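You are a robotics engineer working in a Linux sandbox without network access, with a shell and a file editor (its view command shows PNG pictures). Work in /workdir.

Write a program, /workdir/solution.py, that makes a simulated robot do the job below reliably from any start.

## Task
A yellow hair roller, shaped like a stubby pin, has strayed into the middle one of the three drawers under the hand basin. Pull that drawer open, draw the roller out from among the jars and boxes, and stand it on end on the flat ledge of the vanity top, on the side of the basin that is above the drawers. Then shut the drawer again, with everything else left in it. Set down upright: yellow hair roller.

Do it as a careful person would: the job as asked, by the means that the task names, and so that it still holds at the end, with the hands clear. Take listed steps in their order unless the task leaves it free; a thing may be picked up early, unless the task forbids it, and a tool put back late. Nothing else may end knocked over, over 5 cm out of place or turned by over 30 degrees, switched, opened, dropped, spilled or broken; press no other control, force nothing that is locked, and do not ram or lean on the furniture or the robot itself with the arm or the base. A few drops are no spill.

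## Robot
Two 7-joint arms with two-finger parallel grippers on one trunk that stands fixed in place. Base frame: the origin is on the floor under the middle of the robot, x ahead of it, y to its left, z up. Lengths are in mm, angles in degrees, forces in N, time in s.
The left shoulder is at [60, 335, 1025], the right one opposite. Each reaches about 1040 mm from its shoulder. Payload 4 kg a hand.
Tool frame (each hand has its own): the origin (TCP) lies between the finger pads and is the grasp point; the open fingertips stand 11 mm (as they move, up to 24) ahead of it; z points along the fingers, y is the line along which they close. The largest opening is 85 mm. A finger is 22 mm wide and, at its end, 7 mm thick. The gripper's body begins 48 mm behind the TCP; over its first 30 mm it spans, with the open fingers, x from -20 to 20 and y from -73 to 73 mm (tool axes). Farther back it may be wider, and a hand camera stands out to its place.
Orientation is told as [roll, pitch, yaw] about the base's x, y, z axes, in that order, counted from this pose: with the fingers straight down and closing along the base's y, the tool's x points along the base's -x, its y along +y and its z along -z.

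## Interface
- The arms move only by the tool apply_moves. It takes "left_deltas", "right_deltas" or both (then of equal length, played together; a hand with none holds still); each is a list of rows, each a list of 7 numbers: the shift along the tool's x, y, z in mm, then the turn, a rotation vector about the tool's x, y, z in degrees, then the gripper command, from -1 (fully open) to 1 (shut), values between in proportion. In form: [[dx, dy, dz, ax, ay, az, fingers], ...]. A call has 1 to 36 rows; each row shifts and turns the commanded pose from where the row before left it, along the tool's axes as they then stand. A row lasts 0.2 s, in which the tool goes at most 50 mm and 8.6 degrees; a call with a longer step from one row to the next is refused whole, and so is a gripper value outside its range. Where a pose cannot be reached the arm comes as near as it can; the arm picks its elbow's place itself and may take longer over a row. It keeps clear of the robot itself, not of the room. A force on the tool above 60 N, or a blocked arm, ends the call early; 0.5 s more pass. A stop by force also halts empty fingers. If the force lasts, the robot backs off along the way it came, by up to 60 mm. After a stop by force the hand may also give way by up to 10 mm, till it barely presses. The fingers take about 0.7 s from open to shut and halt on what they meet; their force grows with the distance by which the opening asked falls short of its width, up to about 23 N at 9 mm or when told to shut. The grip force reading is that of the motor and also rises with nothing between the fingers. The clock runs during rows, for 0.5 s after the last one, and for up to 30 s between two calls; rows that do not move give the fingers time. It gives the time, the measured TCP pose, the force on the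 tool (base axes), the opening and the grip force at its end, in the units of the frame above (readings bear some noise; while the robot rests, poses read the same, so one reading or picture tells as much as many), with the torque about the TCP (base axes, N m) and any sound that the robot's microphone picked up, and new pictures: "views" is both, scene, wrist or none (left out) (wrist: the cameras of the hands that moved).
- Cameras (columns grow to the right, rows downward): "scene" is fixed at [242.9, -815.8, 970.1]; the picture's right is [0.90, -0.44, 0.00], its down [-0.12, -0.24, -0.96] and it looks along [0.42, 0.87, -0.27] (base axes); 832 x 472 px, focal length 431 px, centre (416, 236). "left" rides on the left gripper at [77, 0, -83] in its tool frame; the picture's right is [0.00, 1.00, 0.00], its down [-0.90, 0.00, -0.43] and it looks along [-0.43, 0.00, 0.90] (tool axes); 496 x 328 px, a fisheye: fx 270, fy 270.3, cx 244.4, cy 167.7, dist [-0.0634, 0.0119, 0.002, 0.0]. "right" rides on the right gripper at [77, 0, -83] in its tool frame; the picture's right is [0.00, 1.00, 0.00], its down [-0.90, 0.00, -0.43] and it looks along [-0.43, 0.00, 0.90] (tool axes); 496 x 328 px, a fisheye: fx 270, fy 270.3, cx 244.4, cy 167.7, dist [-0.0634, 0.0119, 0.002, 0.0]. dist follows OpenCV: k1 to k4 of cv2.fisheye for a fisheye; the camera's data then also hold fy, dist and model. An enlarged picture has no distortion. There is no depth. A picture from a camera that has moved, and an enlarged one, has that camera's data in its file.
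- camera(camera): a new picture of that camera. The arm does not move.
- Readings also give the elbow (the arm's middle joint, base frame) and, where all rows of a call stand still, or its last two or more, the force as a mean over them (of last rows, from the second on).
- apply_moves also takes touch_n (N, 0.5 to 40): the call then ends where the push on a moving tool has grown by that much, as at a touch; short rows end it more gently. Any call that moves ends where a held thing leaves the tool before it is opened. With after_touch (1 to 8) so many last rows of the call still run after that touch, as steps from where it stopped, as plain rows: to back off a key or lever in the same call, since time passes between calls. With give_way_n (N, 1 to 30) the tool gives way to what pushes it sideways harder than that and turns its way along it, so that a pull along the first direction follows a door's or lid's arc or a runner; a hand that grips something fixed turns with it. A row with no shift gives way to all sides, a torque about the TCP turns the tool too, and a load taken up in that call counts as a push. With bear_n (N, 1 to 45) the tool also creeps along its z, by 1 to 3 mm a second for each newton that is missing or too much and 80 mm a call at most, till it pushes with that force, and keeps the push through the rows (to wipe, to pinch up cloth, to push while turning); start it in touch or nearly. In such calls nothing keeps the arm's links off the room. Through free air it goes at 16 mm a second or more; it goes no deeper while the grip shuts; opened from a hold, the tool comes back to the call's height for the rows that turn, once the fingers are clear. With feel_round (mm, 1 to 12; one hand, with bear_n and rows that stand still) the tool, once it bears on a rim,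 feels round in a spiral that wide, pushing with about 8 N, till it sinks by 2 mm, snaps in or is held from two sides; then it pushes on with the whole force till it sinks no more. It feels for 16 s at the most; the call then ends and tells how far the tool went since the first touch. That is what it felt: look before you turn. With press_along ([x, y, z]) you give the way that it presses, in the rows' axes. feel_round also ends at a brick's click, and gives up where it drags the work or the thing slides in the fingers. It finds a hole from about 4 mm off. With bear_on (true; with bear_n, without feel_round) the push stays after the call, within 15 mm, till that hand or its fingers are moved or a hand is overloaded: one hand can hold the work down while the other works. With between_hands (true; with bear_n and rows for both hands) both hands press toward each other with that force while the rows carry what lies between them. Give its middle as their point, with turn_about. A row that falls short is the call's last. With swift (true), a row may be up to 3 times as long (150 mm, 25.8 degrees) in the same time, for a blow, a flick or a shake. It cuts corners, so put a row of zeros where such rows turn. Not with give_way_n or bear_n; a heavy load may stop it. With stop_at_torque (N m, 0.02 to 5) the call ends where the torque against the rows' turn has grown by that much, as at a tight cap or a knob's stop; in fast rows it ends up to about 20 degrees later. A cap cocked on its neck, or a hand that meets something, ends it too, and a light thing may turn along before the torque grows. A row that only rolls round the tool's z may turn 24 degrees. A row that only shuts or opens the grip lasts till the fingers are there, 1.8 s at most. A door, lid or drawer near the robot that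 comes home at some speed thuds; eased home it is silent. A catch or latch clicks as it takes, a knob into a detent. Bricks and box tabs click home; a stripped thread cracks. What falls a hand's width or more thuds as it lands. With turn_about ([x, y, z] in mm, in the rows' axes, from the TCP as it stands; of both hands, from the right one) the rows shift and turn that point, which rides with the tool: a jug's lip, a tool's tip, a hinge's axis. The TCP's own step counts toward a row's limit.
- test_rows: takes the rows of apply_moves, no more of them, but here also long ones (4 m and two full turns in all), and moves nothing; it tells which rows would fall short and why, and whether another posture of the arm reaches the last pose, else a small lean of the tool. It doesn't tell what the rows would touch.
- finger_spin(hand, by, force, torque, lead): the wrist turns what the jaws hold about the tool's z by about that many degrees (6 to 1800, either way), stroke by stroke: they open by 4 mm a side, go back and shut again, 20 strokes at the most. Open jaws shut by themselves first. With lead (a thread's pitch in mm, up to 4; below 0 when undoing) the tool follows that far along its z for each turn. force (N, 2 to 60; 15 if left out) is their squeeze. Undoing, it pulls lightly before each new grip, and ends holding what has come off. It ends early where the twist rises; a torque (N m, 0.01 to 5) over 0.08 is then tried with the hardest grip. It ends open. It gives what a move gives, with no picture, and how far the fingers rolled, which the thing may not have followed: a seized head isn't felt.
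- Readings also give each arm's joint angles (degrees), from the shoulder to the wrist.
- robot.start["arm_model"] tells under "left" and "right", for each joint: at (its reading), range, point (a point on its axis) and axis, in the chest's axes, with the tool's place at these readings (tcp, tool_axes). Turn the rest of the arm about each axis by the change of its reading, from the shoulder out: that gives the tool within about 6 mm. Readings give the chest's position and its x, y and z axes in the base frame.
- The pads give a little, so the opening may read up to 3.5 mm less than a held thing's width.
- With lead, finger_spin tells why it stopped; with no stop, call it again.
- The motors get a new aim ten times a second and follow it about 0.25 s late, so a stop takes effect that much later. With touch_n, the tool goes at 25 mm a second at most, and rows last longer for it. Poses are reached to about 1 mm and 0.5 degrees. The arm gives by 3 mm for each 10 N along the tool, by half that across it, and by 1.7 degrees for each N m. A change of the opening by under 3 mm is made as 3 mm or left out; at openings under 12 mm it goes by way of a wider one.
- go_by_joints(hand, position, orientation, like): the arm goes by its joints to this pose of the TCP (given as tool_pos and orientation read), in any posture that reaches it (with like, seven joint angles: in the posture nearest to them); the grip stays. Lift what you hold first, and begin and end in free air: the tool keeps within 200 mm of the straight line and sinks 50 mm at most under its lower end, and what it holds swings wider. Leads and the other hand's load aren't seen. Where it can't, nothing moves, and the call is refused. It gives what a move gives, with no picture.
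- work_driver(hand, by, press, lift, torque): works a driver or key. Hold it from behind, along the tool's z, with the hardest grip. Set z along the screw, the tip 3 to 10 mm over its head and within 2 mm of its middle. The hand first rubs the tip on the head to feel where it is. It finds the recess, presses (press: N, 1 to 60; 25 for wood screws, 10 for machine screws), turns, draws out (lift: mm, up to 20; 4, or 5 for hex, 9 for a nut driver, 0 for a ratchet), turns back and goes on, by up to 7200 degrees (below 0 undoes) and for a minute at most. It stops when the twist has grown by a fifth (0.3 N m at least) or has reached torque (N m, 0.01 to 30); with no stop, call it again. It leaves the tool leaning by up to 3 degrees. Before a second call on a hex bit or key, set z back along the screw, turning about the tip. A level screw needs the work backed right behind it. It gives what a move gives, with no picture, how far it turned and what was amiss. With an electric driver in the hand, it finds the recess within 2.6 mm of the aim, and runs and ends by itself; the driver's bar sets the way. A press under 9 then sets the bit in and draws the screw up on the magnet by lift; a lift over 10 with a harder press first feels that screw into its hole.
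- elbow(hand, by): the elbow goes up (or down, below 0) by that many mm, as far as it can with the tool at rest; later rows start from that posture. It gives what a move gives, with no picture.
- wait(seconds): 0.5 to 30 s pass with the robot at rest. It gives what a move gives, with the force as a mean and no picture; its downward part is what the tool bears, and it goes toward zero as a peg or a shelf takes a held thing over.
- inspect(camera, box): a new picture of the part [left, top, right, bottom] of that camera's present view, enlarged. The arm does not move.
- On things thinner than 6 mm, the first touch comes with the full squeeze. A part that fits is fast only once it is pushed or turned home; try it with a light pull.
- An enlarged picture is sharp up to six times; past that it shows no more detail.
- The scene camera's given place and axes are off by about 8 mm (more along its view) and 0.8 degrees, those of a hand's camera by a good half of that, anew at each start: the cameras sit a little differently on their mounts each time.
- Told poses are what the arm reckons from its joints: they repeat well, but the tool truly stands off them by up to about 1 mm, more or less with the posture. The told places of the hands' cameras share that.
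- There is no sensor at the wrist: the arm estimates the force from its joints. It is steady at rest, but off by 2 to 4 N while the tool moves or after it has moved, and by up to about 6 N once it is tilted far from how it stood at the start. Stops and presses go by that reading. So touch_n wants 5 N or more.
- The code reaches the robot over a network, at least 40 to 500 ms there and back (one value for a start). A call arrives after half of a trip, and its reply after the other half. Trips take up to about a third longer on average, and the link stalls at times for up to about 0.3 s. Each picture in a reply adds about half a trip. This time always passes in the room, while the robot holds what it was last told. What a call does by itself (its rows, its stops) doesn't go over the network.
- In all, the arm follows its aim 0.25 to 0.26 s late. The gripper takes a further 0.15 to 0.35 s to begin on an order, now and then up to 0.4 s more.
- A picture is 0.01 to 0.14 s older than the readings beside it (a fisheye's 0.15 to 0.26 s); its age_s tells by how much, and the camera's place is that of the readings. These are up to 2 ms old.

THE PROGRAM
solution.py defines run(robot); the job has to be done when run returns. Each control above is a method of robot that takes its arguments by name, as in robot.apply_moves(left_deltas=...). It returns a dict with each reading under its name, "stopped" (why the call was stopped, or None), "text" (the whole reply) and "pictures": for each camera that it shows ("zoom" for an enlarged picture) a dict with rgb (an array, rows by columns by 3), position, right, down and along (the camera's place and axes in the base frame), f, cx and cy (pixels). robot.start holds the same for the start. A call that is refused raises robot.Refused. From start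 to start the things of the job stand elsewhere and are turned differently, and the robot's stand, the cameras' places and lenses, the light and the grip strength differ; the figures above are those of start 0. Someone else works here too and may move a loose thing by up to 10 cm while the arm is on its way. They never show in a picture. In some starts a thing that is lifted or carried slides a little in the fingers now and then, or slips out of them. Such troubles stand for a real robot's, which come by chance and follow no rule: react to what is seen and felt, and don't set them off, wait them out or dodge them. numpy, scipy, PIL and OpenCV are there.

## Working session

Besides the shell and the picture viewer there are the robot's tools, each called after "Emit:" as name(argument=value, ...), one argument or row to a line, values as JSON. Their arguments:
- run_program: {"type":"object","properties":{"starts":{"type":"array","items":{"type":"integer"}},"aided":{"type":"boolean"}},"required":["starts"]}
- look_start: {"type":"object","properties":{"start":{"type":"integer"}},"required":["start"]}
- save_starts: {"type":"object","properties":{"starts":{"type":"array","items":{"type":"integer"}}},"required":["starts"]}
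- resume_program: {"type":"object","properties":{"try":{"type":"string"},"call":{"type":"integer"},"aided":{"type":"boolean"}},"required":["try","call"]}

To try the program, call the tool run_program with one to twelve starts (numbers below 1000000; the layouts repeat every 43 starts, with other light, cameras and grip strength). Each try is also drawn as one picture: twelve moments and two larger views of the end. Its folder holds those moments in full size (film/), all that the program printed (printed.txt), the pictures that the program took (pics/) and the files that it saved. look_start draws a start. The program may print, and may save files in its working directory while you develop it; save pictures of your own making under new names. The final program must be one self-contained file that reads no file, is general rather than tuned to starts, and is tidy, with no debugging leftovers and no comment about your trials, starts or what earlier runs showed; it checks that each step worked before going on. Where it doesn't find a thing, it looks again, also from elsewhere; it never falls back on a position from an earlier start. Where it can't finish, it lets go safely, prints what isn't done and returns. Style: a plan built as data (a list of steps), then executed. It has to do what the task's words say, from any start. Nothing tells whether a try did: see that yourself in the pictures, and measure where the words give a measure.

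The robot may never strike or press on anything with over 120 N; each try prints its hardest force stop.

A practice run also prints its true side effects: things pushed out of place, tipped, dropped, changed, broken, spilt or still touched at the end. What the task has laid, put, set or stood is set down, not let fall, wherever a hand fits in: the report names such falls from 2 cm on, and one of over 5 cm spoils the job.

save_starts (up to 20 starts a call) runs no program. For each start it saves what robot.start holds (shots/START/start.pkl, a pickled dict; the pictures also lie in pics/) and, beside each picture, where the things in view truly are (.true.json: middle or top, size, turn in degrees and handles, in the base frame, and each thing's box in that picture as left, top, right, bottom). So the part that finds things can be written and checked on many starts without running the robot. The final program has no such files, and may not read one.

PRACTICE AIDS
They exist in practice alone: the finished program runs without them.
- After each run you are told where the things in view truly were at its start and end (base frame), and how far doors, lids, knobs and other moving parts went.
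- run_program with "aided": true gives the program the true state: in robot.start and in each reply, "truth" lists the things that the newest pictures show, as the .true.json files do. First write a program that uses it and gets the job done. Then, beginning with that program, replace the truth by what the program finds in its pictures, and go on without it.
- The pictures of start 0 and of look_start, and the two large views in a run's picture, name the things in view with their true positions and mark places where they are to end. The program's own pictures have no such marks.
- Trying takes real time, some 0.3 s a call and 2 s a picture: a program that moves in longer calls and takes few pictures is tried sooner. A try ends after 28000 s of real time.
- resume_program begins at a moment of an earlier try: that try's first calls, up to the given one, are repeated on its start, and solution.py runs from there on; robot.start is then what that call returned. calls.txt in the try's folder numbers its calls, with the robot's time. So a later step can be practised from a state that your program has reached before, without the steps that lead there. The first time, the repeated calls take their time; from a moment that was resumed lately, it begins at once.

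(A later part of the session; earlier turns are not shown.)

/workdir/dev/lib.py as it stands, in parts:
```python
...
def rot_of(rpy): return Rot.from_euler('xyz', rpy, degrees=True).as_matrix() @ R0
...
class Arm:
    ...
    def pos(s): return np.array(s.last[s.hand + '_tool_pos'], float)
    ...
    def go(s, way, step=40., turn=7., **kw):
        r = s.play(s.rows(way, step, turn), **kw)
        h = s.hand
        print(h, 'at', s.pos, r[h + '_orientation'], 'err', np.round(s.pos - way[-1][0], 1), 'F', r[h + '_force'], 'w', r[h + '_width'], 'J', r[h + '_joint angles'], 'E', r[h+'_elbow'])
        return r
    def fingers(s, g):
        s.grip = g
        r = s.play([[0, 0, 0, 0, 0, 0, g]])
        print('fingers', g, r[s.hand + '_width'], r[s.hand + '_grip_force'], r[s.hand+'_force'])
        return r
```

View /tmp/m.png

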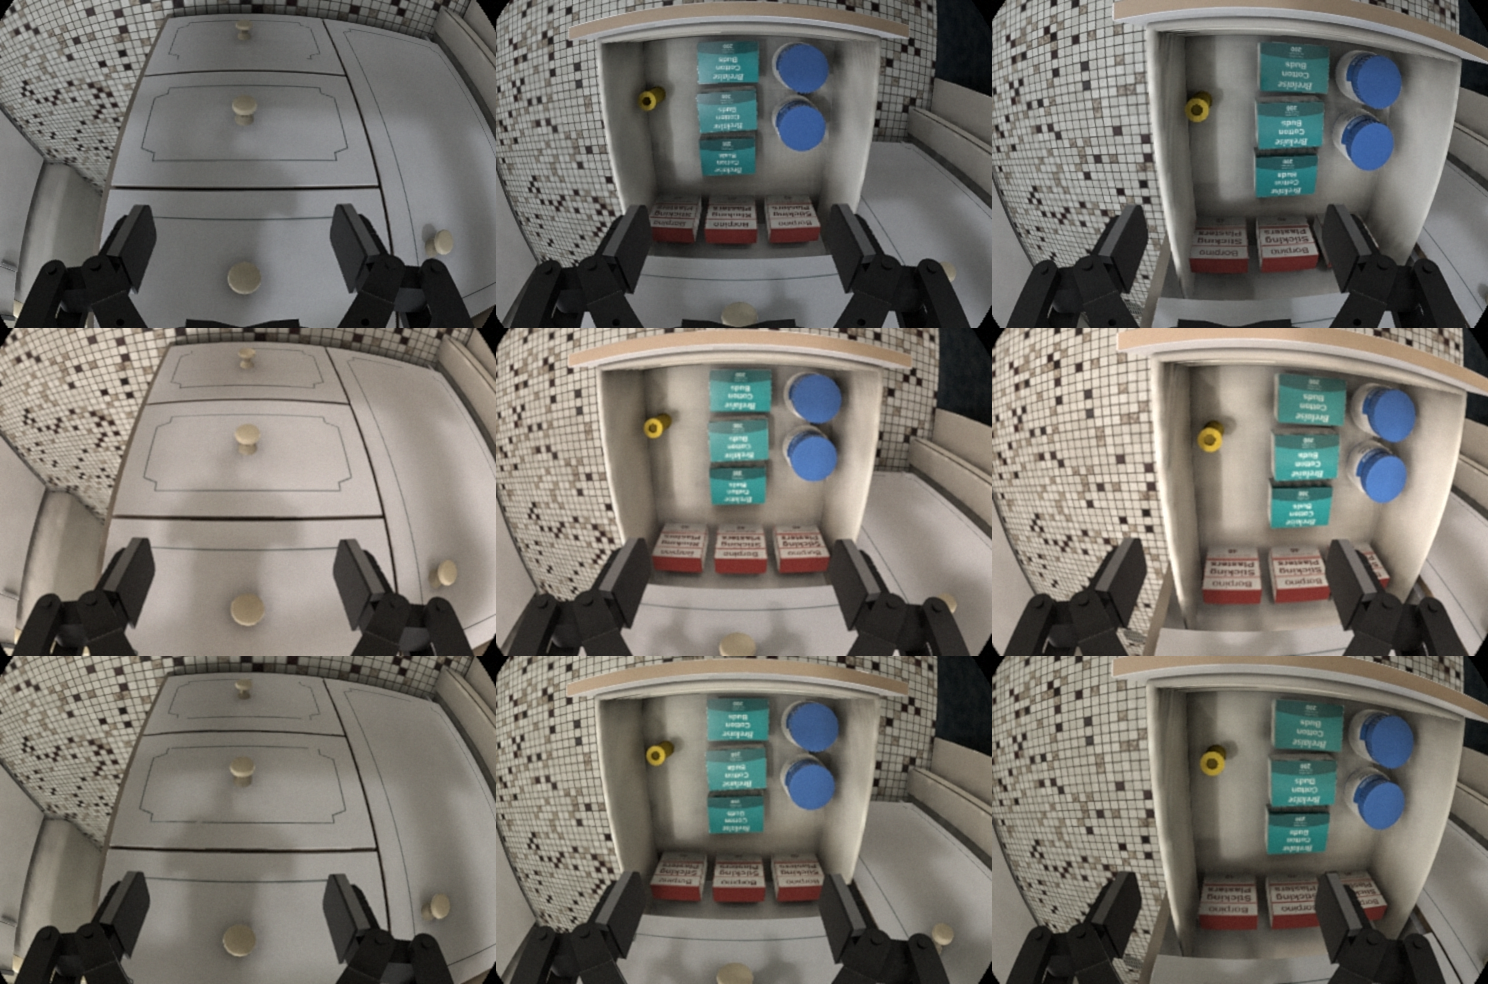

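```bash
cd /workdir; sed -i 's/^        print(h, /        if VERB: print(h, /; s/^        print(.fingers./        if VERB: print("fingers"/' dev/lib.py; sed -i '1a VERB = False' dev/lib.py
cat > dev/t3.py <<'EOF'
def proj(c, p):
    d = np.array(p) - c['position']
    return np.array([c['cx'] + c['f'] * (d @ c['right']) / (d @ c['along']), c['cy'] + c['f'] * (d @ c['down']) / (d @ c['along'])])
def run(robot):
    Rr = Arm(robot, 'right'); c = robot.start['pictures']['scene']
    log = []
    p = np.array([450, -330, 720.])
    v = p + [0,0,100] - c['position']; a = np.degrees(np.arctan2(v[1], v[0]))
    for yaw, g in ((a - 90, -1), (a - 90, -0.1), (a, -1), (a, -0.1), (a, 0.35)):
        Rr.grip = g
        r = Rr.go([(p, rot_of([0, 0, yaw]))]); r = Rr.fingers(g)
        u = proj(c, p + [0, 0, 120])
        z = robot.inspect(camera='scene', box=[int(u[0] - 130), int(max(0, u[1] - 130)), int(u[0] + 130), int(min(471, u[1] + 130))])
        log.append((r, z))
    pickle.dump(log, open('log.pkl', 'wb'))
EOF
cat dev/lib.py dev/t3.py > solution.py
```

```text
(no output)
```

Emit:
run_program(
  starts=[0],
  aided=true,
)

```text
start 0: the program ran to its end; ended at 20 s after 15 calls; force stops 0; side effects: none; picture: runs/005_start0/film.png
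truly, at the start (base frame, mm): vanity second drawer middle [813.0, 7.0, 344.0], slid to 0.0 (shut 0.0, open 288.0); vanity top top [881.0, -123.0, 780.0], turned -90.0 degrees
truly, at the end (base frame, mm): vanity second drawer middle [813.0, 7.0, 344.0], slid to 0.0 (shut 0.0, open 288.0); vanity top top [881.0, -123.0, 780.0], turned -90.0 degrees
truly, parts that move: vanity second drawer slides from 0 (shut) to 288 (open) mm: 0 at the start, 0 to 0 on the way, 0 at the end
```

```bash
cd /workdir; sed -i "/reach. in l/d" dev/t2.py; cat dev/lib.py dev/t2.py > solution.py; ls runs
```

```text
003_start0
004_start0
004_start1
004_start2
004_start3
005_start0
```

Emit:
run_program(
  starts=[4,5,6,7,8,9,10,11,12,13],
  aided=true,
)

```text
start 4: the program ran to its end; ended at 30 s after 12 calls; force stops 0; side effects: none; picture: runs/006_start4/film.png
truly, at the start (base frame, mm): vanity second drawer middle [813.0, 107.0, 344.0], slid to 0.0 (shut 0.0, open 288.0); vanity top top [881.0, -23.0, 780.0], turned -90.0 degrees
truly, at the end (base frame, mm): vanity second drawer middle [536.0, 107.0, 344.0], slid to 277.0 (shut 0.0, open 288.0); yellow hair roller middle [493.0, 30.0, 318.0], turned 37.0 degrees; vanity top top [881.0, -23.0, 780.0], turned -90.0 degrees; cotton buds middle [535.0, 106.0, 310.0], turned -87.0 degrees; cotton buds middle [462.0, 108.0, 310.0], turned -90.0 degrees; cotton buds middle [607.0, 105.0, 310.0], turned -88.0 degrees; lid middle [551.0, 211.0, 354.0], turned -53.0 degrees; lid middle [467.0, 209.0, 354.0], turned -54.0 degrees; sticking plasters middle [713.0, 10.0, 340.0], turned -90.0 degrees; vanity top drawer middle [802.0, 107.0, 541.0], slid to 0.0 (shut 0.0, open 288.0); sticking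 plasters middle [713.0, 110.0, 340.0], turned -90.0 degrees; cold cream middle [551.0, 211.0, 324.0], turned -53.0 degrees; cold cream middle [467.0, 209.0, 324.0], turned -54.0 degrees; sticking plasters middle [713.0, 210.0, 340.0], turned -90.0 degrees
truly, parts that move: vanity second drawer slides from 0 (shut) to 288 (open) mm: 0 at the start, 0 to 277 on the way, 277 at the end; vanity top drawer slides from 0 (shut) to 288 (open) mm: 0 at the start, 0 to 0 on the way, 0 at the end; vanity door turns from 0 (shut) to 92 (open) degrees: 0 at the start, 0 to 0 on the way, 0 at the end; vanity lowest drawer slides from 0 (shut) to 288 (open) mm: 0 at the start, 0 to 0 on the way, 0 at the end

start 5: the program ran to its end; ended at 29 s after 12 calls; force stops 0; side effects: none; picture: runs/006_start5/film.png
truly, at the start (base frame, mm): vanity second drawer middle [913.0, 57.0, 344.0], slid to 0.0 (shut 0.0, open 288.0); vanity top top [981.0, -73.0, 780.0], turned -90.0 degrees
truly, at the end (base frame, mm): vanity second drawer middle [635.0, 57.0, 344.0], slid to 278.3 (shut 0.0, open 288.0); yellow hair roller middle [607.0, -21.0, 318.0], turned -103.0 degrees; vanity top top [981.0, -73.0, 780.0], turned -90.0 degrees; cotton buds middle [625.0, 56.0, 310.0], turned -87.0 degrees; cotton buds middle [551.0, 58.0, 310.0], turned -90.0 degrees; cotton buds middle [696.0, 55.0, 310.0], turned -88.0 degrees; lid middle [640.0, 161.0, 354.0], turned -53.0 degrees; lid middle [556.0, 159.0, 354.0], turned -54.0 degrees; sticking plasters middle [802.0, -40.0, 340.0], turned -90.0 degrees; vanity top drawer middle [902.0, 57.0, 541.0], slid to 0.0 (shut 0.0, open 288.0); sticking plasters middle [802.0, 60.0, 340.0], turned -90.0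 degrees; cold cream middle [640.0, 161.0, 324.0], turned -53.0 degrees; cold cream middle [556.0, 159.0, 324.0], turned -54.0 degrees; sticking plasters middle [802.0, 160.0, 340.0], turned -90.0 degrees
truly, parts that move: vanity second drawer slides from 0 (shut) to 288 (open) mm: 0 at the start, 0 to 278.3 on the way, 278.3 at the end; vanity top drawer slides from 0 (shut) to 288 (open) mm: 0 at the start, 0 to 0 on the way, 0 at the end; vanity door turns from 0 (shut) to 92 (open) degrees: 0 at the start, 0 to 0 on the way, 0 at the end; vanity lowest drawer slides from 0 (shut) to 288 (open) mm: 0 at the start, 0 to 0 on the way, 0 at the end

start 6: the program ran to its end; ended at 25 s after 12 calls; force stops 0; side effects: none; picture: runs/006_start6/film.png
truly, at the start (base frame, mm): vanity second drawer middle [863.0, 107.0, 344.0], slid to 0.0 (shut 0.0, open 288.0); vanity top top [931.0, -23.0, 780.0], turned -90.0 degrees
truly, at the end (base frame, mm): vanity second drawer middle [586.0, 107.0, 344.0], slid to 277.0 (shut 0.0, open 288.0); yellow hair roller middle [554.0, -30.0, 318.0], turned 70.0 degrees; vanity top top [931.0, -23.0, 780.0], turned -90.0 degrees; cotton buds middle [585.0, 106.0, 310.0], turned -87.0 degrees; cotton buds middle [512.0, 108.0, 310.0], turned -90.0 degrees; cotton buds middle [657.0, 105.0, 310.0], turned -88.0 degrees; lid middle [601.0, 211.0, 354.0], turned -53.0 degrees; lid middle [517.0, 209.0, 354.0], turned -54.0 degrees; sticking plasters middle [763.0, 10.0, 340.0], turned -90.0 degrees; vanity top drawer middle [852.0, 107.0, 541.0], slid to 0.0 (shut 0.0, open 288.0); sticking plasters middle [763.0, 110.0, 340.0], turned -90.0 degrees; cold cream middle [601.0, 211.0, 324.0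], turned -53.0 degrees; cold cream middle [517.0, 209.0, 324.0], turned -54.0 degrees; rose soap middle [848.0, 208.0, 510.0], turned -93.0 degrees; sticking plasters middle [763.0, 210.0, 340.0], turned -90.0 degrees
truly, parts that move: vanity second drawer slides from 0 (shut) to 288 (open) mm: 0 at the start, 0 to 277 on the way, 277 at the end; vanity top drawer slides from 0 (shut) to 288 (open) mm: 0 at the start, 0 to 0 on the way, 0 at the end; vanity door turns from 0 (shut) to 92 (open) degrees: 0 at the start, 0 to 0 on the way, 0 at the end; vanity lowest drawer slides from 0 (shut) to 288 (open) mm: 0 at the start, 0 to 0 on the way, 0 at the end

start 7: the program ran to its end; ended at 26 s after 12 calls; force stops 0; side effects: none; picture: runs/006_start7/film.png
truly, at the start (base frame, mm): vanity second drawer middle [863.0, 57.0, 344.0], slid to 0.0 (shut 0.0, open 288.0); vanity top top [931.0, -73.0, 780.0], turned -90.0 degrees
truly, at the end (base frame, mm): vanity second drawer middle [587.0, 57.0, 344.0], slid to 275.8 (shut 0.0, open 288.0); yellow hair roller middle [537.0, -67.0, 318.0], turned -67.0 degrees; vanity top top [931.0, -73.0, 780.0], turned -90.0 degrees; cotton buds middle [575.0, 56.0, 310.0], turned -87.0 degrees; cotton buds middle [502.0, 58.0, 310.0], turned -90.0 degrees; cotton buds middle [647.0, 55.0, 310.0], turned -88.0 degrees; lid middle [591.0, 161.0, 354.0], turned -53.0 degrees; lid middle [508.0, 159.0, 354.0], turned -54.0 degrees; sticking plasters middle [753.0, -40.0, 340.0], turned -90.0 degrees; vanity top drawer middle [852.0, 57.0, 541.0], slid to 0.0 (shut 0.0, open 288.0); sticking plasters middle [753.0, 60.0, 340.0], turned -90.0 degrees; cold cream middle [591.0, 161.0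, 324.0], turned -53.0 degrees; cold cream middle [508.0, 159.0, 324.0], turned -54.0 degrees; sticking plasters middle [753.0, 160.0, 340.0], turned -90.0 degrees
truly, parts that move: vanity second drawer slides from 0 (shut) to 288 (open) mm: 0 at the start, 0 to 275.8 on the way, 275.8 at the end; vanity top drawer slides from 0 (shut) to 288 (open) mm: 0 at the start, 0 to 0 on the way, 0 at the end; vanity door turns from 0 (shut) to 92 (open) degrees: 0 at the start, 0 to 0 on the way, 0 at the end; vanity lowest drawer slides from 0 (shut) to 288 (open) mm: 0 at the start, 0 to 0 on the way, 0 at the end

start 8: the program ran to its end; ended at 26 s after 12 calls; force stops 0; side effects: none; picture: runs/006_start8/film.png
truly, at the start (base frame, mm): vanity second drawer middle [863.0, 7.0, 344.0], slid to 0.0 (shut 0.0, open 288.0); vanity top top [931.0, -123.0, 780.0], turned -90.0 degrees
truly, at the end (base frame, mm): vanity second drawer middle [587.0, 7.0, 344.0], slid to 276.1 (shut 0.0, open 288.0); yellow hair roller middle [561.0, -101.0, 318.0], turned -96.0 degrees; vanity top top [931.0, -123.0, 780.0], turned -90.0 degrees; cotton buds middle [597.0, 6.0, 310.0], turned -87.0 degrees; cotton buds middle [523.0, 8.0, 310.0], turned -90.0 degrees; lid middle [528.0, 109.0, 354.0], turned -54.0 degrees; lid middle [613.0, 111.0, 354.0], turned -53.0 degrees; cotton buds middle [668.0, 5.0, 310.0], turned -88.0 degrees; vanity top drawer middle [852.0, 7.0, 541.0], slid to 0.0 (shut 0.0, open 288.0); sticking plasters middle [774.0, -90.0, 340.0], turned -90.0 degrees; cold cream middle [528.0, 109.0, 324.0], turned -54.0 degrees; cold cream middle [613.0, 111.0, 324.0], turned -53.0 degrees; sticking plasters middle [774.0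, 10.0, 340.0], turned -90.0 degrees; sticking plasters middle [774.0, 110.0, 340.0], turned -90.0 degrees
truly, parts that move: vanity second drawer slides from 0 (shut) to 288 (open) mm: 0 at the start, 0 to 276.1 on the way, 276.1 at the end; vanity top drawer slides from 0 (shut) to 288 (open) mm: 0 at the start, 0 to 0 on the way, 0 at the end; vanity door turns from 0 (shut) to 92 (open) degrees: 0 at the start, 0 to 0 on the way, 0 at the end; vanity lowest drawer slides from 0 (shut) to 288 (open) mm: 0 at the start, 0 to 0 on the way, 0 at the end

start 9: the program ran to its end; ended at 24 s after 12 calls; force stops 0; side effects: none; picture: runs/006_start9/film.png
truly, at the start (base frame, mm): vanity second drawer middle [813.0, 7.0, 344.0], slid to 0.0 (shut 0.0, open 288.0); vanity top top [881.0, -123.0, 780.0], turned -90.0 degrees
truly, at the end (base frame, mm): vanity second drawer middle [537.0, 7.0, 344.0], slid to 275.8 (shut 0.0, open 288.0); yellow hair roller middle [515.0, -100.0, 318.0], turned 3.0 degrees; vanity top top [881.0, -123.0, 780.0], turned -90.0 degrees; cotton buds middle [537.0, 6.0, 310.0], turned -87.0 degrees; cotton buds middle [463.0, 8.0, 310.0], turned -90.0 degrees; cotton buds middle [608.0, 5.0, 310.0], turned -88.0 degrees; lid middle [553.0, 111.0, 354.0], turned -53.0 degrees; lid middle [468.0, 109.0, 354.0], turned -54.0 degrees; sticking plasters middle [714.0, -90.0, 340.0], turned -90.0 degrees; vanity top drawer middle [802.0, 7.0, 541.0], slid to 0.0 (shut 0.0, open 288.0); sticking plasters middle [714.0, 10.0, 340.0], turned -90.0 degrees; cold cream middle [553.0, 111.0, 324.0], turned -53.0 degrees; cold cream middle [468.0, 109.0, 324.0], turned -54.0 degrees; sticking plasters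 middle [714.0, 110.0, 340.0], turned -90.0 degrees
truly, parts that move: vanity second drawer slides from 0 (shut) to 288 (open) mm: 0 at the start, 0 to 275.8 on the way, 275.8 at the end; vanity top drawer slides from 0 (shut) to 288 (open) mm: 0 at the start, 0 to 0 on the way, 0 at the end; vanity door turns from 0 (shut) to 92 (open) degrees: 0 at the start, 0 to 0 on the way, 0 at the end; vanity lowest drawer slides from 0 (shut) to 288 (open) mm: 0 at the start, 0 to 0 on the way, 0 at the end

start 10: the program ran to its end; ended at 26 s after 12 calls; force stops 0; side effects: none; picture: runs/006_start10/film.png
truly, at the start (base frame, mm): vanity second drawer middle [813.0, 57.0, 344.0], slid to 0.0 (shut 0.0, open 288.0); vanity top top [881.0, -73.0, 780.0], turned -90.0 degrees
truly, at the end (base frame, mm): vanity second drawer middle [536.0, 57.0, 344.0], slid to 277.1 (shut 0.0, open 288.0); yellow hair roller middle [491.0, -55.0, 318.0], turned 32.0 degrees; vanity top top [881.0, -73.0, 780.0], turned -90.0 degrees; cotton buds middle [535.0, 43.0, 310.0], turned -87.0 degrees; cotton buds middle [462.0, 45.0, 310.0], turned -90.0 degrees; lid middle [551.0, 148.0, 354.0], turned -53.0 degrees; lid middle [467.0, 146.0, 354.0], turned -54.0 degrees; cotton buds middle [607.0, 42.0, 310.0], turned -88.0 degrees; sticking plasters middle [713.0, -53.0, 340.0], turned -90.0 degrees; vanity top drawer middle [802.0, 57.0, 541.0], slid to 0.0 (shut 0.0, open 288.0); sticking plasters middle [713.0, 47.0, 340.0], turned -90.0 degrees; cold cream middle [551.0, 148.0, 324.0], turned -53.0 degrees; cold cream middle [467.0, 146.0, 324.0], turned -54.0 degrees; sticking plasters middle [713.0, 147.0, 340.0], turned -90.0 degrees
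truly, parts that move: vanity second drawer slides from 0 (shut) to 288 (open) mm: 0 at the start, 0 to 277.1 on the way, 277.1 at the end; vanity top drawer slides from 0 (shut) to 288 (open) mm: 0 at the start, 0 to 0 on the way, 0 at the end; vanity door turns from 0 (shut) to 92 (open) degrees: 0 at the start, 0 to 0 on the way, 0 at the end; vanity lowest drawer slides from 0 (shut) to 288 (open) mm: 0 at the start, 0 to 0 on the way, 0 at the end

start 11: the program ran to its end; ended at 24 s after 12 calls; force stops 0; side effects: none; picture: runs/006_start11/film.png
truly, at the start (base frame, mm): vanity second drawer middle [863.0, 107.0, 344.0], slid to 0.0 (shut 0.0, open 288.0); vanity top top [931.0, -23.0, 780.0], turned -90.0 degrees
truly, at the end (base frame, mm): vanity second drawer middle [587.0, 107.0, 344.0], slid to 276.5 (shut 0.0, open 288.0); yellow hair roller middle [549.0, 4.0, 318.0], turned 48.0 degrees; vanity top top [931.0, -23.0, 780.0], turned -90.0 degrees; cotton buds middle [586.0, 106.0, 310.0], turned -87.0 degrees; cotton buds middle [513.0, 108.0, 310.0], turned -90.0 degrees; cotton buds middle [658.0, 105.0, 310.0], turned -88.0 degrees; lid middle [602.0, 211.0, 354.0], turned -53.0 degrees; lid middle [517.0, 209.0, 354.0], turned -54.0 degrees; sticking plasters middle [764.0, 10.0, 340.0], turned -90.0 degrees; vanity top drawer middle [852.0, 107.0, 541.0], slid to 0.0 (shut 0.0, open 288.0); sticking plasters middle [764.0, 110.0, 340.0], turned -90.0 degrees; brown hair clip middle [872.0, 39.0, 517.0], turned -92.0 degrees; cold cream middle [602.0, 211.0, 324.0], turned -53.0 degrees; cold cream middle [517.0, 209.0, 324.0], turned -54.0 degrees; sticking plasters middle [764.0, 210.0, 340.0],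 turned -90.0 degrees
truly, parts that move: vanity second drawer slides from 0 (shut) to 288 (open) mm: 0 at the start, 0 to 276.5 on the way, 276.5 at the end; vanity top drawer slides from 0 (shut) to 288 (open) mm: 0 at the start, 0 to 0 on the way, 0 at the end; vanity door turns from 0 (shut) to 92 (open) degrees: 0 at the start, 0 to 0 on the way, 0 at the end; vanity lowest drawer slides from 0 (shut) to 288 (open) mm: 0 at the start, 0 to 0 on the way, 0 at the end

start 12: the program ran to its end; ended at 27 s after 12 calls; force stops 0; side effects: none; picture: runs/006_start12/film.png
truly, at the start (base frame, mm): vanity second drawer middle [863.0, 107.0, 344.0], slid to 0.0 (shut 0.0, open 288.0); vanity top top [931.0, -23.0, 780.0], turned -90.0 degrees
truly, at the end (base frame, mm): vanity second drawer middle [588.0, 107.0, 344.0], slid to 275.1 (shut 0.0, open 288.0); yellow hair roller middle [525.0, -2.0, 318.0], turned 7.0 degrees; vanity top top [931.0, -23.0, 780.0], turned -90.0 degrees; cotton buds middle [587.0, 106.0, 310.0], turned -87.0 degrees; cotton buds middle [514.0, 108.0, 310.0], turned -90.0 degrees; cotton buds middle [659.0, 105.0, 310.0], turned -88.0 degrees; lid middle [603.0, 211.0, 354.0], turned -53.0 degrees; lid middle [519.0, 209.0, 354.0], turned -54.0 degrees; sticking plasters middle [765.0, 10.0, 340.0], turned -90.0 degrees; vanity top drawer middle [852.0, 107.0, 541.0], slid to 0.0 (shut 0.0, open 288.0); sticking plasters middle [765.0, 110.0, 340.0], turned -90.0 degrees; cold cream middle [603.0, 211.0, 324.0], turned -53.0 degrees; cold cream middle [519.0, 209.0, 324.0], turned -54.0 degrees; sticking plasters middle [765.0, 210.0, 340.0], turned -90.0 degrees
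truly, parts that move: vanity second drawer slides from 0 (shut) to 288 (open) mm: 0 at the start, 0 to 275.1 on the way, 275.1 at the end; vanity top drawer slides from 0 (shut) to 288 (open) mm: 0 at the start, 0 to 0 on the way, 0 at the end; vanity door turns from 0 (shut) to 92 (open) degrees: 0 at the start, 0 to 0 on the way, 0 at the end; vanity lowest drawer slides from 0 (shut) to 288 (open) mm: 0 at the start, 0 to 0 on the way, 0 at the end

start 13: the program ran to its end; ended at 34 s after 12 calls; force stops 0; side effects: none; picture: runs/006_start13/film.png
truly, at the start (base frame, mm): vanity second drawer middle [813.0, 57.0, 344.0], slid to 0.0 (shut 0.0, open 288.0); vanity top top [881.0, -73.0, 780.0], turned -90.0 degrees
truly, at the end (base frame, mm): vanity second drawer middle [537.0, 57.0, 344.0], slid to 275.9 (shut 0.0, open 288.0); yellow hair roller middle [497.0, -53.0, 318.0], turned -81.0 degrees; vanity top top [881.0, -73.0, 780.0], turned -90.0 degrees; cotton buds middle [536.0, 56.0, 310.0], turned -87.0 degrees; cotton buds middle [463.0, 58.0, 310.0], turned -90.0 degrees; cotton buds middle [608.0, 55.0, 310.0], turned -88.0 degrees; lid middle [552.0, 161.0, 354.0], turned -53.0 degrees; lid middle [468.0, 159.0, 354.0], turned -54.0 degrees; sticking plasters middle [714.0, -40.0, 340.0], turned -90.0 degrees; vanity top drawer middle [802.0, 57.0, 541.0], slid to 0.0 (shut 0.0, open 288.0); sticking plasters middle [714.0, 60.0, 340.0], turned -90.0 degrees; cold cream middle [552.0, 161.0, 324.0], turned -53.0 degrees; cold cream middle [468.0, 159.0, 324.0], turned -54.0 degrees; sticking plasters middle [714.0, 160.0, 340.0], turned -90.0 degrees
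truly, parts that move: vanity second drawer slides from 0 (shut) to 288 (open) mm: 0 at the start, 0 to 275.9 on the way, 275.9 at the end; vanity top drawer slides from 0 (shut) to 288 (open) mm: 0 at the start, 0 to 0 on the way, 0 at the end; vanity door turns from 0 (shut) to 92 (open) degrees: 0 at the start, 0 to 0 on the way, 0 at the end; vanity lowest drawer slides from 0 (shut) to 288 (open) mm: 0 at the start, 0 to 0 on the way, 0 at the end
```

```bash
cd /workdir; cat > dev/geo.py <<'EOF'
import numpy as np, cv2, pickle, glob
def project(c, P):
    d = np.atleast_2d(P) - c['position']
    x, y, z = d @ c['right'], d @ c['down'], d @ c['along']
    if c.get('model') == 'fisheye':
        r = np.hypot(x, y); t = np.arctan2(r, z); k = c['dist']
        s = t * (1 + k[0]*t**2 + k[1]*t**4 + k[2]*t**6 + k[3]*t**8) / np.maximum(r, 1e-9)
    else: s = 1 / z
    return np.stack([c['cx'] + c['f'] * x * s, c['cy'] + c.get('fy', c['f']) * y * s], -1)
def rays(c, uv):
    uv = np.atleast_2d(uv).astype(float)
    x, y = (uv[:, 0] - c['cx']) / c['f'], (uv[:, 1] - c['cy']) / c.get('fy', c['f'])
    z = np.ones_like(x)
    if c.get('model') == 'fisheye':
        r = np.hypot(x, y); t = r.copy(); k = c['dist']
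        for _ in range(8): t = r / (1 + k[0]*t**2 + k[1]*t**4 + k[2]*t**6 + k[3]*t**8)
        s = np.sin(t) / np.maximum(r, 1e-9); x, y, z = x * s, y * s, np.cos(t)
    d = np.outer(x, c['right']) + np.outer(y, c['down']) + np.outer(z, c['along'])
    return d / np.linalg.norm(d, axis=1, keepdims=True)
def rectify(c, origin, u, v, nu, nv):
    """picture of a plane: origin + i*u (columns) + j*v (rows)"""
    i, j = np.meshgrid(np.arange(nu), np.arange(nv))
    P = np.array(origin) + i.reshape(-1, 1) * np.array(u) + j.reshape(-1, 1) * np.array(v)
    m = project(c, P).reshape(nv, nu, 2).astype(np.float32)
    return cv2.remap(np.ascontiguousarray(c['rgb']), m[..., 0], m[..., 1], cv2.INTER_CUBIC)
EOF
python3 - <<'EOF'
import sys; sys.path.insert(0,'dev')
from geo import *; from lib import *
from PIL import Image
log=pickle.load(open('runs/005_start0/log.pkl','rb'))
out=[]
for i,(r,z) in enumerate(log):
    c=z['pictures']['zoom']; R=rot_of(r['right_orientation']); p=np.array(r['right_tool_pos'])
    ax=R[:,1] if i>=2 else R[:,0]
    v=p-c['position']
    ax=min((R[:,0],R[:,1]),key=lambda a:abs(a@v))
    s=0.6
    im=rectify(c,p-120*ax-280*R[:,2],ax*s,R[:,2]*s,400,520)
    im=np.clip((im/255.)**0.55*255,0,255).astype(np.uint8)
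    for t in range(-120,121,20):
        x=int((t+120)/s); cv2.line(im,(x,0),(x,519),(255,0,0) if t else (0,255,0),1) if t%40==0 else None
        if t%40==0: cv2.putText(im,str(t),(x+1,10),0,0.35,(255,255,0))
    for t in range(-280,30,40):
        y=int((t+280)/s); cv2.line(im,(0,y),(399,y),(255,0,0) if t else (0,255,0),1); cv2.putText(im,str(t),(0,y+12),0,0.35,(255,255,0))
    print(r['right_width'], 'x' if np.allclose(ax,R[:,0]) else 'y')
    out.append(im)
Image.fromarray(np.hstack([out[0],out[1],out[2],out[4]])).save('/tmp/m.png')
for f in sorted(glob.glob('runs/00[46]_start*/log.pkl')):
    d=dict(pickle.load(open(f,'rb')))
    tr={t['name']:t for t in d['over3']['truth']}
    k=np.array(tr['vanity second drawer']['handles'][0])
    print(f, np.array(tr['yellow hair roller']['centre'])-k, tr['yellow hair roller']['size'])
EOF
```

```text
85.3 x
47.2 x
85.3 y
47.2 y
28.1 y
runs/004_start0/log.pkl [ 140. -131.  -53.] [28.0, 28.0, 57.0]
runs/004_start1/log.pkl [ 139. -121.  -53.] [28.0, 28.0, 57.0]
runs/004_start2/log.pkl [ 137. -114.  -53.] [28.0, 28.0, 57.0]
runs/004_start3/log.pkl [ 102. -101.  -53.] [28.0, 28.0, 57.0]
runs/006_start10/log.pkl [ 120. -112.  -53.] [28.0, 28.0, 57.0]
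runs/006_start11/log.pkl [ 127. -103.  -53.] [28.0, 28.0, 57.0]
runs/006_start12/log.pkl [ 102. -109.  -53.] [28.0, 28.0, 57.0]
runs/006_start13/log.pkl [ 125. -110.  -53.] [28.0, 28.0, 57.0]
runs/006_start4/log.pkl [122. -77. -53.] [28.0, 28.0, 57.0]
runs/006_start5/log.pkl [137. -78. -53.] [28.0, 28.0, 57.0]
runs/006_start6/log.pkl [ 133. -137.  -53.] [28.0, 28.0, 57.0]
runs/006_start7/log.pkl [ 115. -124.  -53.] [28.0, 28.0, 57.0]
runs/006_start8/log.pkl [ 139. -108.  -53.] [28.0, 28.0, 57.0]
runs/006_start9/log.pkl [ 143. -107.  -53.] [28.0, 28.0, 57.0]
```

View /tmp/m.png

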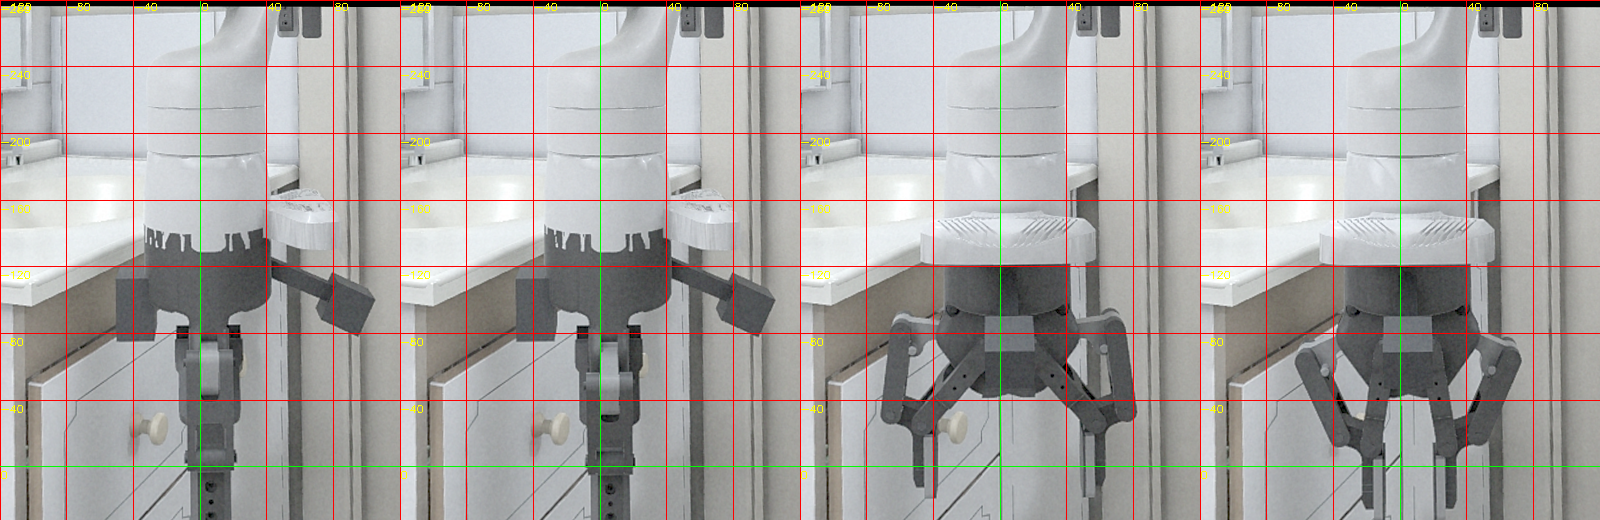

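```bash
cd /workdir; python3 - <<'EOF'
import sys; sys.path.insert(0,'dev')
from geo import *; from lib import *
from PIL import Image
d=dict(pickle.load(open('runs/004_start1/log.pkl','rb')))
tr={t['name']:t for t in d['over3']['truth']}
k=np.array(tr['vanity second drawer']['handles'][0])
def grid(im,o,s,step=50):
    for t in range(-500,500,step):
        x=int((t-o[1])/s); y=int((t-o[0])/s)
        if 0<=x<im.shape[1]: cv2.line(im,(x,0),(x,im.shape[0]),(255,0,0),1); cv2.putText(im,str(t),(x+1,10),0,0.35,(255,255,0))
        if 0<=y<im.shape[0]: cv2.line(im,(0,y),(im.shape[1],y),(255,0,0),1); cv2.putText(im,str(t),(0,y+12),0,0.35,(255,255,0))
    return im
rows=[]
for z in (430,470):
    out=[]
    for n in ('over3','over','over2'):
        c=d[n]['pictures']['left']; s=0.9
        im=rectify(c,[k[0]-30,k[1]-230,z],[0,s,0],[s,0,0],520,400)
        out.append(grid(im,(-30,-230),s))
    rows.append(np.hstack(out))
Image.fromarray(np.vstack(rows)).save('/tmp/m.png')
for n in ('over3','over','over2'): print(d[n]['pictures']['left']['position']-k*[1,1,0])
EOF
```

```text
[ 66.7 -89.7 643.1]
[6.780e+01 5.000e-01 7.037e+02]
[ 69.3  88.9 642.4]
```

View /tmp/m.png

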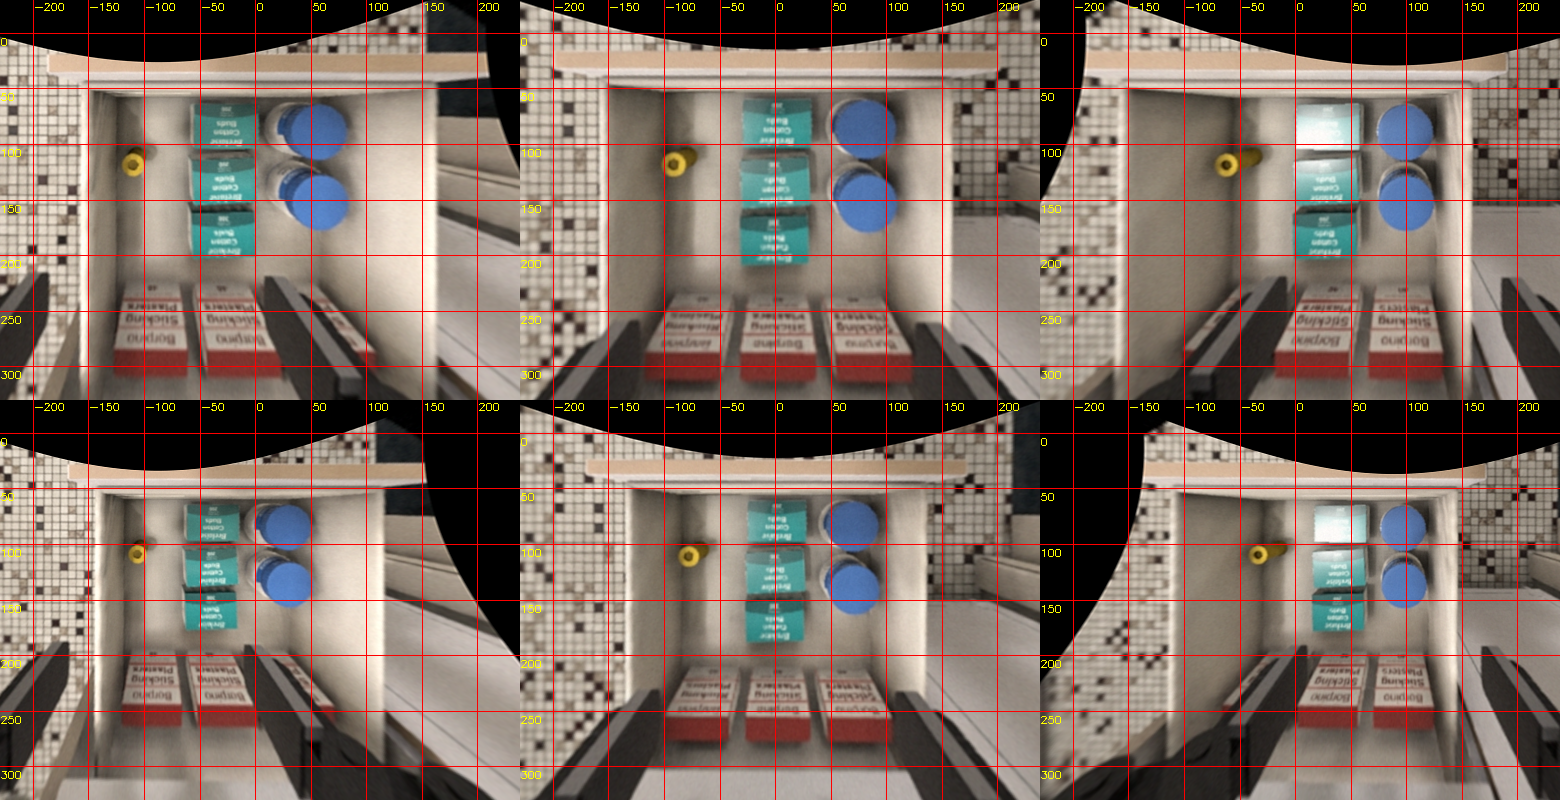

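```bash
cd /workdir; cat > dev/kin.py <<'EOF'
import numpy as np, pickle
from scipy.spatial.transform import Rotation as Rot
from scipy.optimize import least_squares
from lib import rot_of, rpy_of
class Kin:
    def __init__(s, start, hand):
        m = start['arm_model'][hand]; c = np.array(start['chest position'])
        s.at = np.array(m['at']); s.pt = np.array(m['point']) + c; s.ax = np.array(m['axis']); s.ax /= np.linalg.norm(s.ax, axis=1)[:, None]
        s.tcp = np.array(m['tcp']) + c; s.R = np.array(m['tool_axes']).T; s.rng = np.array(m['range'])
    def fk(s, q):
        R = np.eye(3); t = np.zeros(3); pts = []
        for i in range(7):
            pts.append(R @ s.pt[i] + t)
            Q = Rot.from_rotvec(s.ax[i] * np.radians(q[i] - s.at[i])).as_matrix()
            t = t + R @ (s.pt[i] - Q @ s.pt[i]); R = R @ Q
        return R @ s.tcp + t, R @ s.R, np.array(pts)
    def ik(s, p, R, like, w=0.02):
        def f(q):
            a, B, _ = s.fk(q)
            return np.r_[a - p, 300 * Rot.from_matrix(R.T @ B).as_rotvec(), w * (q - like)]
        r = least_squares(f, np.clip(like, s.rng[:, 0] + 1, s.rng[:, 1] - 1), bounds=s.rng.T)
        return r.x, np.linalg.norm(r.fun[:6])
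EOF
cd dev; python3 - <<'EOF'
from kin import *
np.set_printoptions(precision=0, suppress=True, linewidth=200)
st=pickle.load(open('../shots/0/start.pkl','rb')); K=Kin(st,'left')
print(K.fk([61.2, 103.3, -7.0, 88.4, 126.8, 47.6, -9.4])[0], K.fk(np.zeros(7))[2], K.fk(np.zeros(7))[0])
def G(yaw,tilt): return rot_of([0,tilt,yaw])
for kx,ky in ((648,7),(748,57),(648,107),(698,7)):
  for like in ([40,80,0,70,0,30,60],[40,80,0,70,0,-30,60],[40,80,0,70,-90,30,120]):
    q=np.array(like,float)
    print(kx,ky,like)
    for p,R in (((kx-150,ky-125,600),G(90,35)),((kx-150,ky-125,337),G(90,35)),((kx-150,ky-125,600),G(90,35)),((kx-130,ky-125,870),G(110,35)),((kx+110,ky-125,870),G(150,35)),((kx+110,ky-125,827),G(150,35))):
        q,e=K.ik(np.array(p),R,q); print('   ',p,q,round(e,1),K.fk(q)[2][3],K.fk(q)[2][5])
    if kx!=648 or ky!=7: break
print(G(90,35))
EOF
```

```text
[372.   7. 372.] [[  60.  330.  897.]
 [  60.  335. 1025.]
 [  60.  342. 1235.]
 [  60.  335. 1446.]
 [  60.  329. 1654.]
 [  60.  329. 1760.]
 [  60.  329. 1927.]] [  60.  329. 2069.]
648 7 [40, 80, 0, 70, 0, 30, 60]
    (498, -118, 600) [ 12.  80. -35.  85.   4.   6.  71.] 0.0 [ 467.  253. 1099.] [498.  60. 853.]
    (498, -118, 337) [ 14. 117. -43.  47.  10.  13.  87.] 0.0 [425. 243. 835.] [498.  60. 590.]
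    (498, -118, 600) [ 12.  80. -34.  85.   1.   6.  74.] 0.0 [ 466.  252. 1100.] [498.  60. 853.]
    (518, -118, 870) [ 20.  42. -24.  96. -13.  16.  47.] 0.0 [ 327.  240. 1337.] [ 457.   49. 1123.]
    (758, -118, 870) [ 37.  59.   9.  53. -10.  33.   2.] 0.0 [ 352.  117. 1241.] [ 604.  -29. 1124.]
    (758, -118, 827) [ 37.  62.   9.  55. -10.  29.   2.] 0.0 [ 361.  112. 1222.] [ 604.  -29. 1081.]
648 7 [40, 80, 0, 70, 0, -30, 60]
    (498, -118, 600) [ 12.  80. -35.  85.   4.   6.  71.] 0.0 [ 467.  253. 1099.] [498.  60. 853.]
    (498, -118, 337) [ 14. 117. -43.  47.  10.  13.  87.] 0.0 [425. 243. 835.] [498.  60. 590.]
    (498, -118, 600) [ 12.  80. -34.  85.   0.   6.  74.] 0.0 [ 466.  252. 1100.] [498.  60. 853.]
    (518, -118, 870) [ 20.  42. -24.  96. -13.  16.  48.] 0.0 [ 327.  240. 1337.] [ 457.   49. 1123.]
    (758, -118, 870) [ 37.  59.   9.  53. -10.  33.   2.] 0.0 [ 352.  117. 1241.] [ 604.  -29. 1124.]
    (758, -118, 827) [ 37.  62.   9.  55. -10.  29.   2.] 0.0 [ 361.  112. 1222.] [ 604.  -29. 1081.]
648 7 [40, 80, 0, 70, -90, 30, 120]
    (498, -118, 600) [ 33.  73.   3.  86. -90.  31. 142.] 0.0 [ 400.  114. 1147.] [498.  60. 853.]
    (498, -118, 337) [ 33. 110.   4.  48. -90.  31. 139.] 0.0 [394. 117. 881.] [498.  60. 590.]
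    (498, -118, 600) [ 33.  73.   3.  86. -90.  31. 142.] 0.0 [ 400.  114. 1147.] [498.  60. 853.]
    (518, -118, 870) [ 49.  41.  22.  97. -72.  34.  93.] 0.0 [ 246.  126. 1343.] [ 457.   49. 1123.]
    (758, -118, 870) [ 51.  65.  49.  54. -59.  44.  26.] 0.0 [ 307.   38. 1201.] [ 604.  -29. 1124.]
    (758, -118, 827) [ 51.  67.  47.  56. -62.  40.  29.] 0.0 [ 313.   33. 1182.] [ 604.  -29. 1081.]
748 57 [40, 80, 0, 70, 0, 30, 60]
    (598, -68, 600) [  6.  83. -34.  69.  -3.  23.  84.] 0.0 [ 475.  292. 1079.] [598. 110. 853.]
    (598, -68, 337) [ 17. 122. -38.  18.  -5.  38.  99.] 0.0 [407. 233. 808.] [598. 110. 590.]
    (598, -68, 600) [  7.  83. -32.  69.  -8.  23.  87.] 0.0 [ 474.  285. 1083.] [598. 110. 853.]
    (618, -68, 870) [ 12.  48. -23.  82. -17.  28.  59.] 0.0 [ 366.  269. 1307.] [ 557.   99. 1123.]
    (858, -68, 870) [26. 73.  3. 22. -7. 50.  7.] 0.0 [ 423.  159. 1151.] [ 704.   21. 1124.]
    (858, -68, 827) [26. 74.  3. 26. -7. 45.  7.] 0.0 [ 427.  157. 1137.] [ 704.   21. 1081.]
648 107 [40, 80, 0, 70, 0, 30, 60]
    (498, -18, 600) [ -2.  80. -36.  95.  10.   5.  76.] 0.0 [ 473.  350. 1102.] [498. 160. 853.]
    (498, -18, 337) [ -1. 117. -41.  59.  18.  11.  91.] 0.0 [438. 341. 840.] [498. 160. 590.]
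    (498, -18, 600) [ -2.  80. -36.  95.   8.   5.  78.] 0.0 [ 473.  349. 1103.] [498. 160. 853.]
    (518, -18, 870) [  1.  41. -35. 106.  -9.  14.  54.] 0.0 [ 332.  332. 1346.] [ 457.  149. 1123.]
    (758, -18, 870) [ 26.  52.   2.  68. -10.  25.  12.] 0.0 [ 360.  188. 1283.] [ 604.   71. 1124.]
    (758, -18, 827) [ 26.  56.   1.  70. -10.  20.  13.] 0.0 [ 375.  184. 1263.] [ 604.   71. 1081.]
698 7 [40, 80, 0, 70, 0, 30, 60]
    (548, -118, 600) [ 11.  82. -34.  75.  -0.  15.  76.] 0.0 [ 469.  255. 1087.] [548.  60. 853.]
    (548, -118, 337) [ 18. 119. -41.  31.   0.  25.  94.] 0.0 [413. 221. 824.] [548.  60. 590.]
    (548, -118, 600) [ 12.  82. -33.  75.  -5.  15.  80.] 0.0 [ 468.  250. 1090.] [548.  60. 853.]
    (568, -118, 870) [ 19.  46. -22.  87. -16.  22.  52.] 0.0 [ 346.  235. 1319.] [ 507.   49. 1123.]
    (808, -118, 870) [33. 67.  8. 35. -8. 43.  2.] 0.0 [ 388.  124. 1190.] [ 654.  -29. 1124.]
    (808, -118, 827) [33. 69.  7. 38. -9. 38.  2.] 0.0 [ 393.  120. 1173.] [ 654.  -29. 1081.]
[[-0. -1. -0.]
 [-1.  0. -1.]
 [ 1. -0. -1.]]
```

```bash
cd /workdir; cat > dev/t4.py <<'EOF'
def G(yaw, tilt): return rot_of([0, tilt, yaw])
def run(robot):
    L = Arm(robot, 'left'); Rr = Arm(robot, 'right')
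    tr = {t['name']: t for t in robot.start['truth']}
    k = np.array(tr['vanity second drawer']['handles'][0])
    log = []
    def keep(name, r):
        log.append((name, r)); pickle.dump(log, open('log.pkl', 'wb'))
        for t in r.get('truth', []): tr[t['name']] = t
        for l in r['text'].split('\n'):
            if 'reach' in l or 'sound' in l or 'heard' in l: print(name, l)
        return r
    def rol(name):
        t = tr.get('yellow hair roller'); r = L.last
        print(name, L.pos, r['left_width'], r['left_grip_force'], r['left_force'], t['centre'], t['tilt'])
    keep('start', robot.start)
    Rr.go([((400, -420, 1030), None)]); L.last = Rr.last
    keep('survey', L.go([((420, 60, 760), rot_of([0, -20, 0]))], views='wrist'))
    R = rot_of([0, -35, 0]); z = R[:, 2]
    keep('far', L.go([(k - 250 * z, R)], views='wrist'))
    keep('near', L.go([(k - 70 * z, R)], views='wrist'))
    keep('nearzoom', robot.inspect(camera='left', box=[164, 80, 324, 240]))
    keep('fingerzoom', robot.inspect(camera='left', box=[94, 150, 394, 320]))
    L.fingers(-0.3)
    keep('at', L.go([(k + [-8, 0, 0], R)], step=20))
    r = keep('touch', L.go([(k + [12, 0, 0], R)], step=3, touch_n=6, views='wrist')); print('touch', L.pos - k, r['left_force'])
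    L.go([(k + [-1, 0, 0], R)], step=20)
    L.fingers(1)
    r = keep('pull', L.go([(k + [-286, 0, 0], R)], step=15, give_way_n=5)); print('pulled', L.pos - k, r['left_force'], r['left_orientation'])
    k2 = L.pos
    L.fingers(-0.3)
    p = L.pos
    keep('up', L.go([(p - 30 * z + [0, 0, 30], rot_of([0, -25, 0])), (p + [-10, 0, 170], rot_of([0, -10, 0]))]))
    if L.pos[2] < 510: return
    L.grip = -1
    keep('over', L.go([((k2[0] + 150, k[1] - 30, 620), rot_of([0, 0, 0]))], views='wrist'))
    c = np.array(tr['yellow hair roller']['centre']); rol('over')
    R = G(90, 35); L.grip = -0.17
    for h in (560, 470, 395):
        keep('h%d' % h, L.go([((c[0], c[1] + 11, h), R)], views='wrist')); rol(h)
        keep('z%d' % h, robot.inspect(camera='left', box=[184, 90, 304, 230]))
        c = np.array(tr['yellow hair roller']['centre'])
    keep('down', L.go([((c[0], c[1] + 11, 326), R)], step=15, views='wrist')); rol('down')
    L.fingers(1); keep('gripped', robot.camera(camera='left')); rol('grip')
    for h in (360, 480, 700, 870):
        keep('l%d' % h, L.go([((c[0], c[1] + 11, h), R)], step=25, views='wrist')); rol(h)
    keep('inhand', robot.inspect(camera='left', box=[184, 150, 304, 290]))
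    R = G(150, 35); goal = np.array([k[0] + 105, k[1] - 125, 780]); off = -11 * np.array([np.cos(np.radians(-30)), np.sin(np.radians(-30)), 0])
    keep('above', L.go([(goal + off + [0, 0, 70], R)], step=25, views='both')); rol('above')
    keep('set', L.go([(goal + off + [0, 0, 25], R)], step=3, touch_n=6, views='both')); rol('set')
    L.fingers(-0.3)
    keep('rel', L.go([(L.pos + [0, 0, 90], R)], step=20, views='both')); rol('rel')
    keep('relzoom', robot.inspect(camera='left', box=[184, 90, 304, 230]))
    keep('back', L.go([((k[0] - 150, k[1] - 60, 900), G(90, 20)), ((k2[0] + 20, k[1], 720), G(0, -10))]))
    R = rot_of([0, -35, 0]); z = R[:, 2]
    keep('k2far', L.go([(k2 + [-10, 0, 170], rot_of([0, -10, 0]))], views='wrist'))
    keep('k2near', L.go([(k2 - 30 * z + [0, 0, 30], rot_of([0, -25, 0]))], views='wrist'))
    keep('k2', L.go([(k2, R)], step=15, views='wrist'))
    L.fingers(1)
    r = keep('push', L.go([(k + [-25, 0, 0], R)], step=15, give_way_n=5)); print('pushed', L.pos - k, r['left_force'], r['left_orientation'])
    r = keep('home', L.go([(k + [8, 0, 0], R)], step=3, touch_n=15, views='wrist')); print('home', L.pos - k, r['left_force'], tr['vanity second drawer']['now'])
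    L.fingers(-0.3)
    keep('end', L.go([(k - 150 * z, R)], views='wrist'))
EOF
cat dev/lib.py dev/t4.py > solution.py
```

```text
(no output)
```

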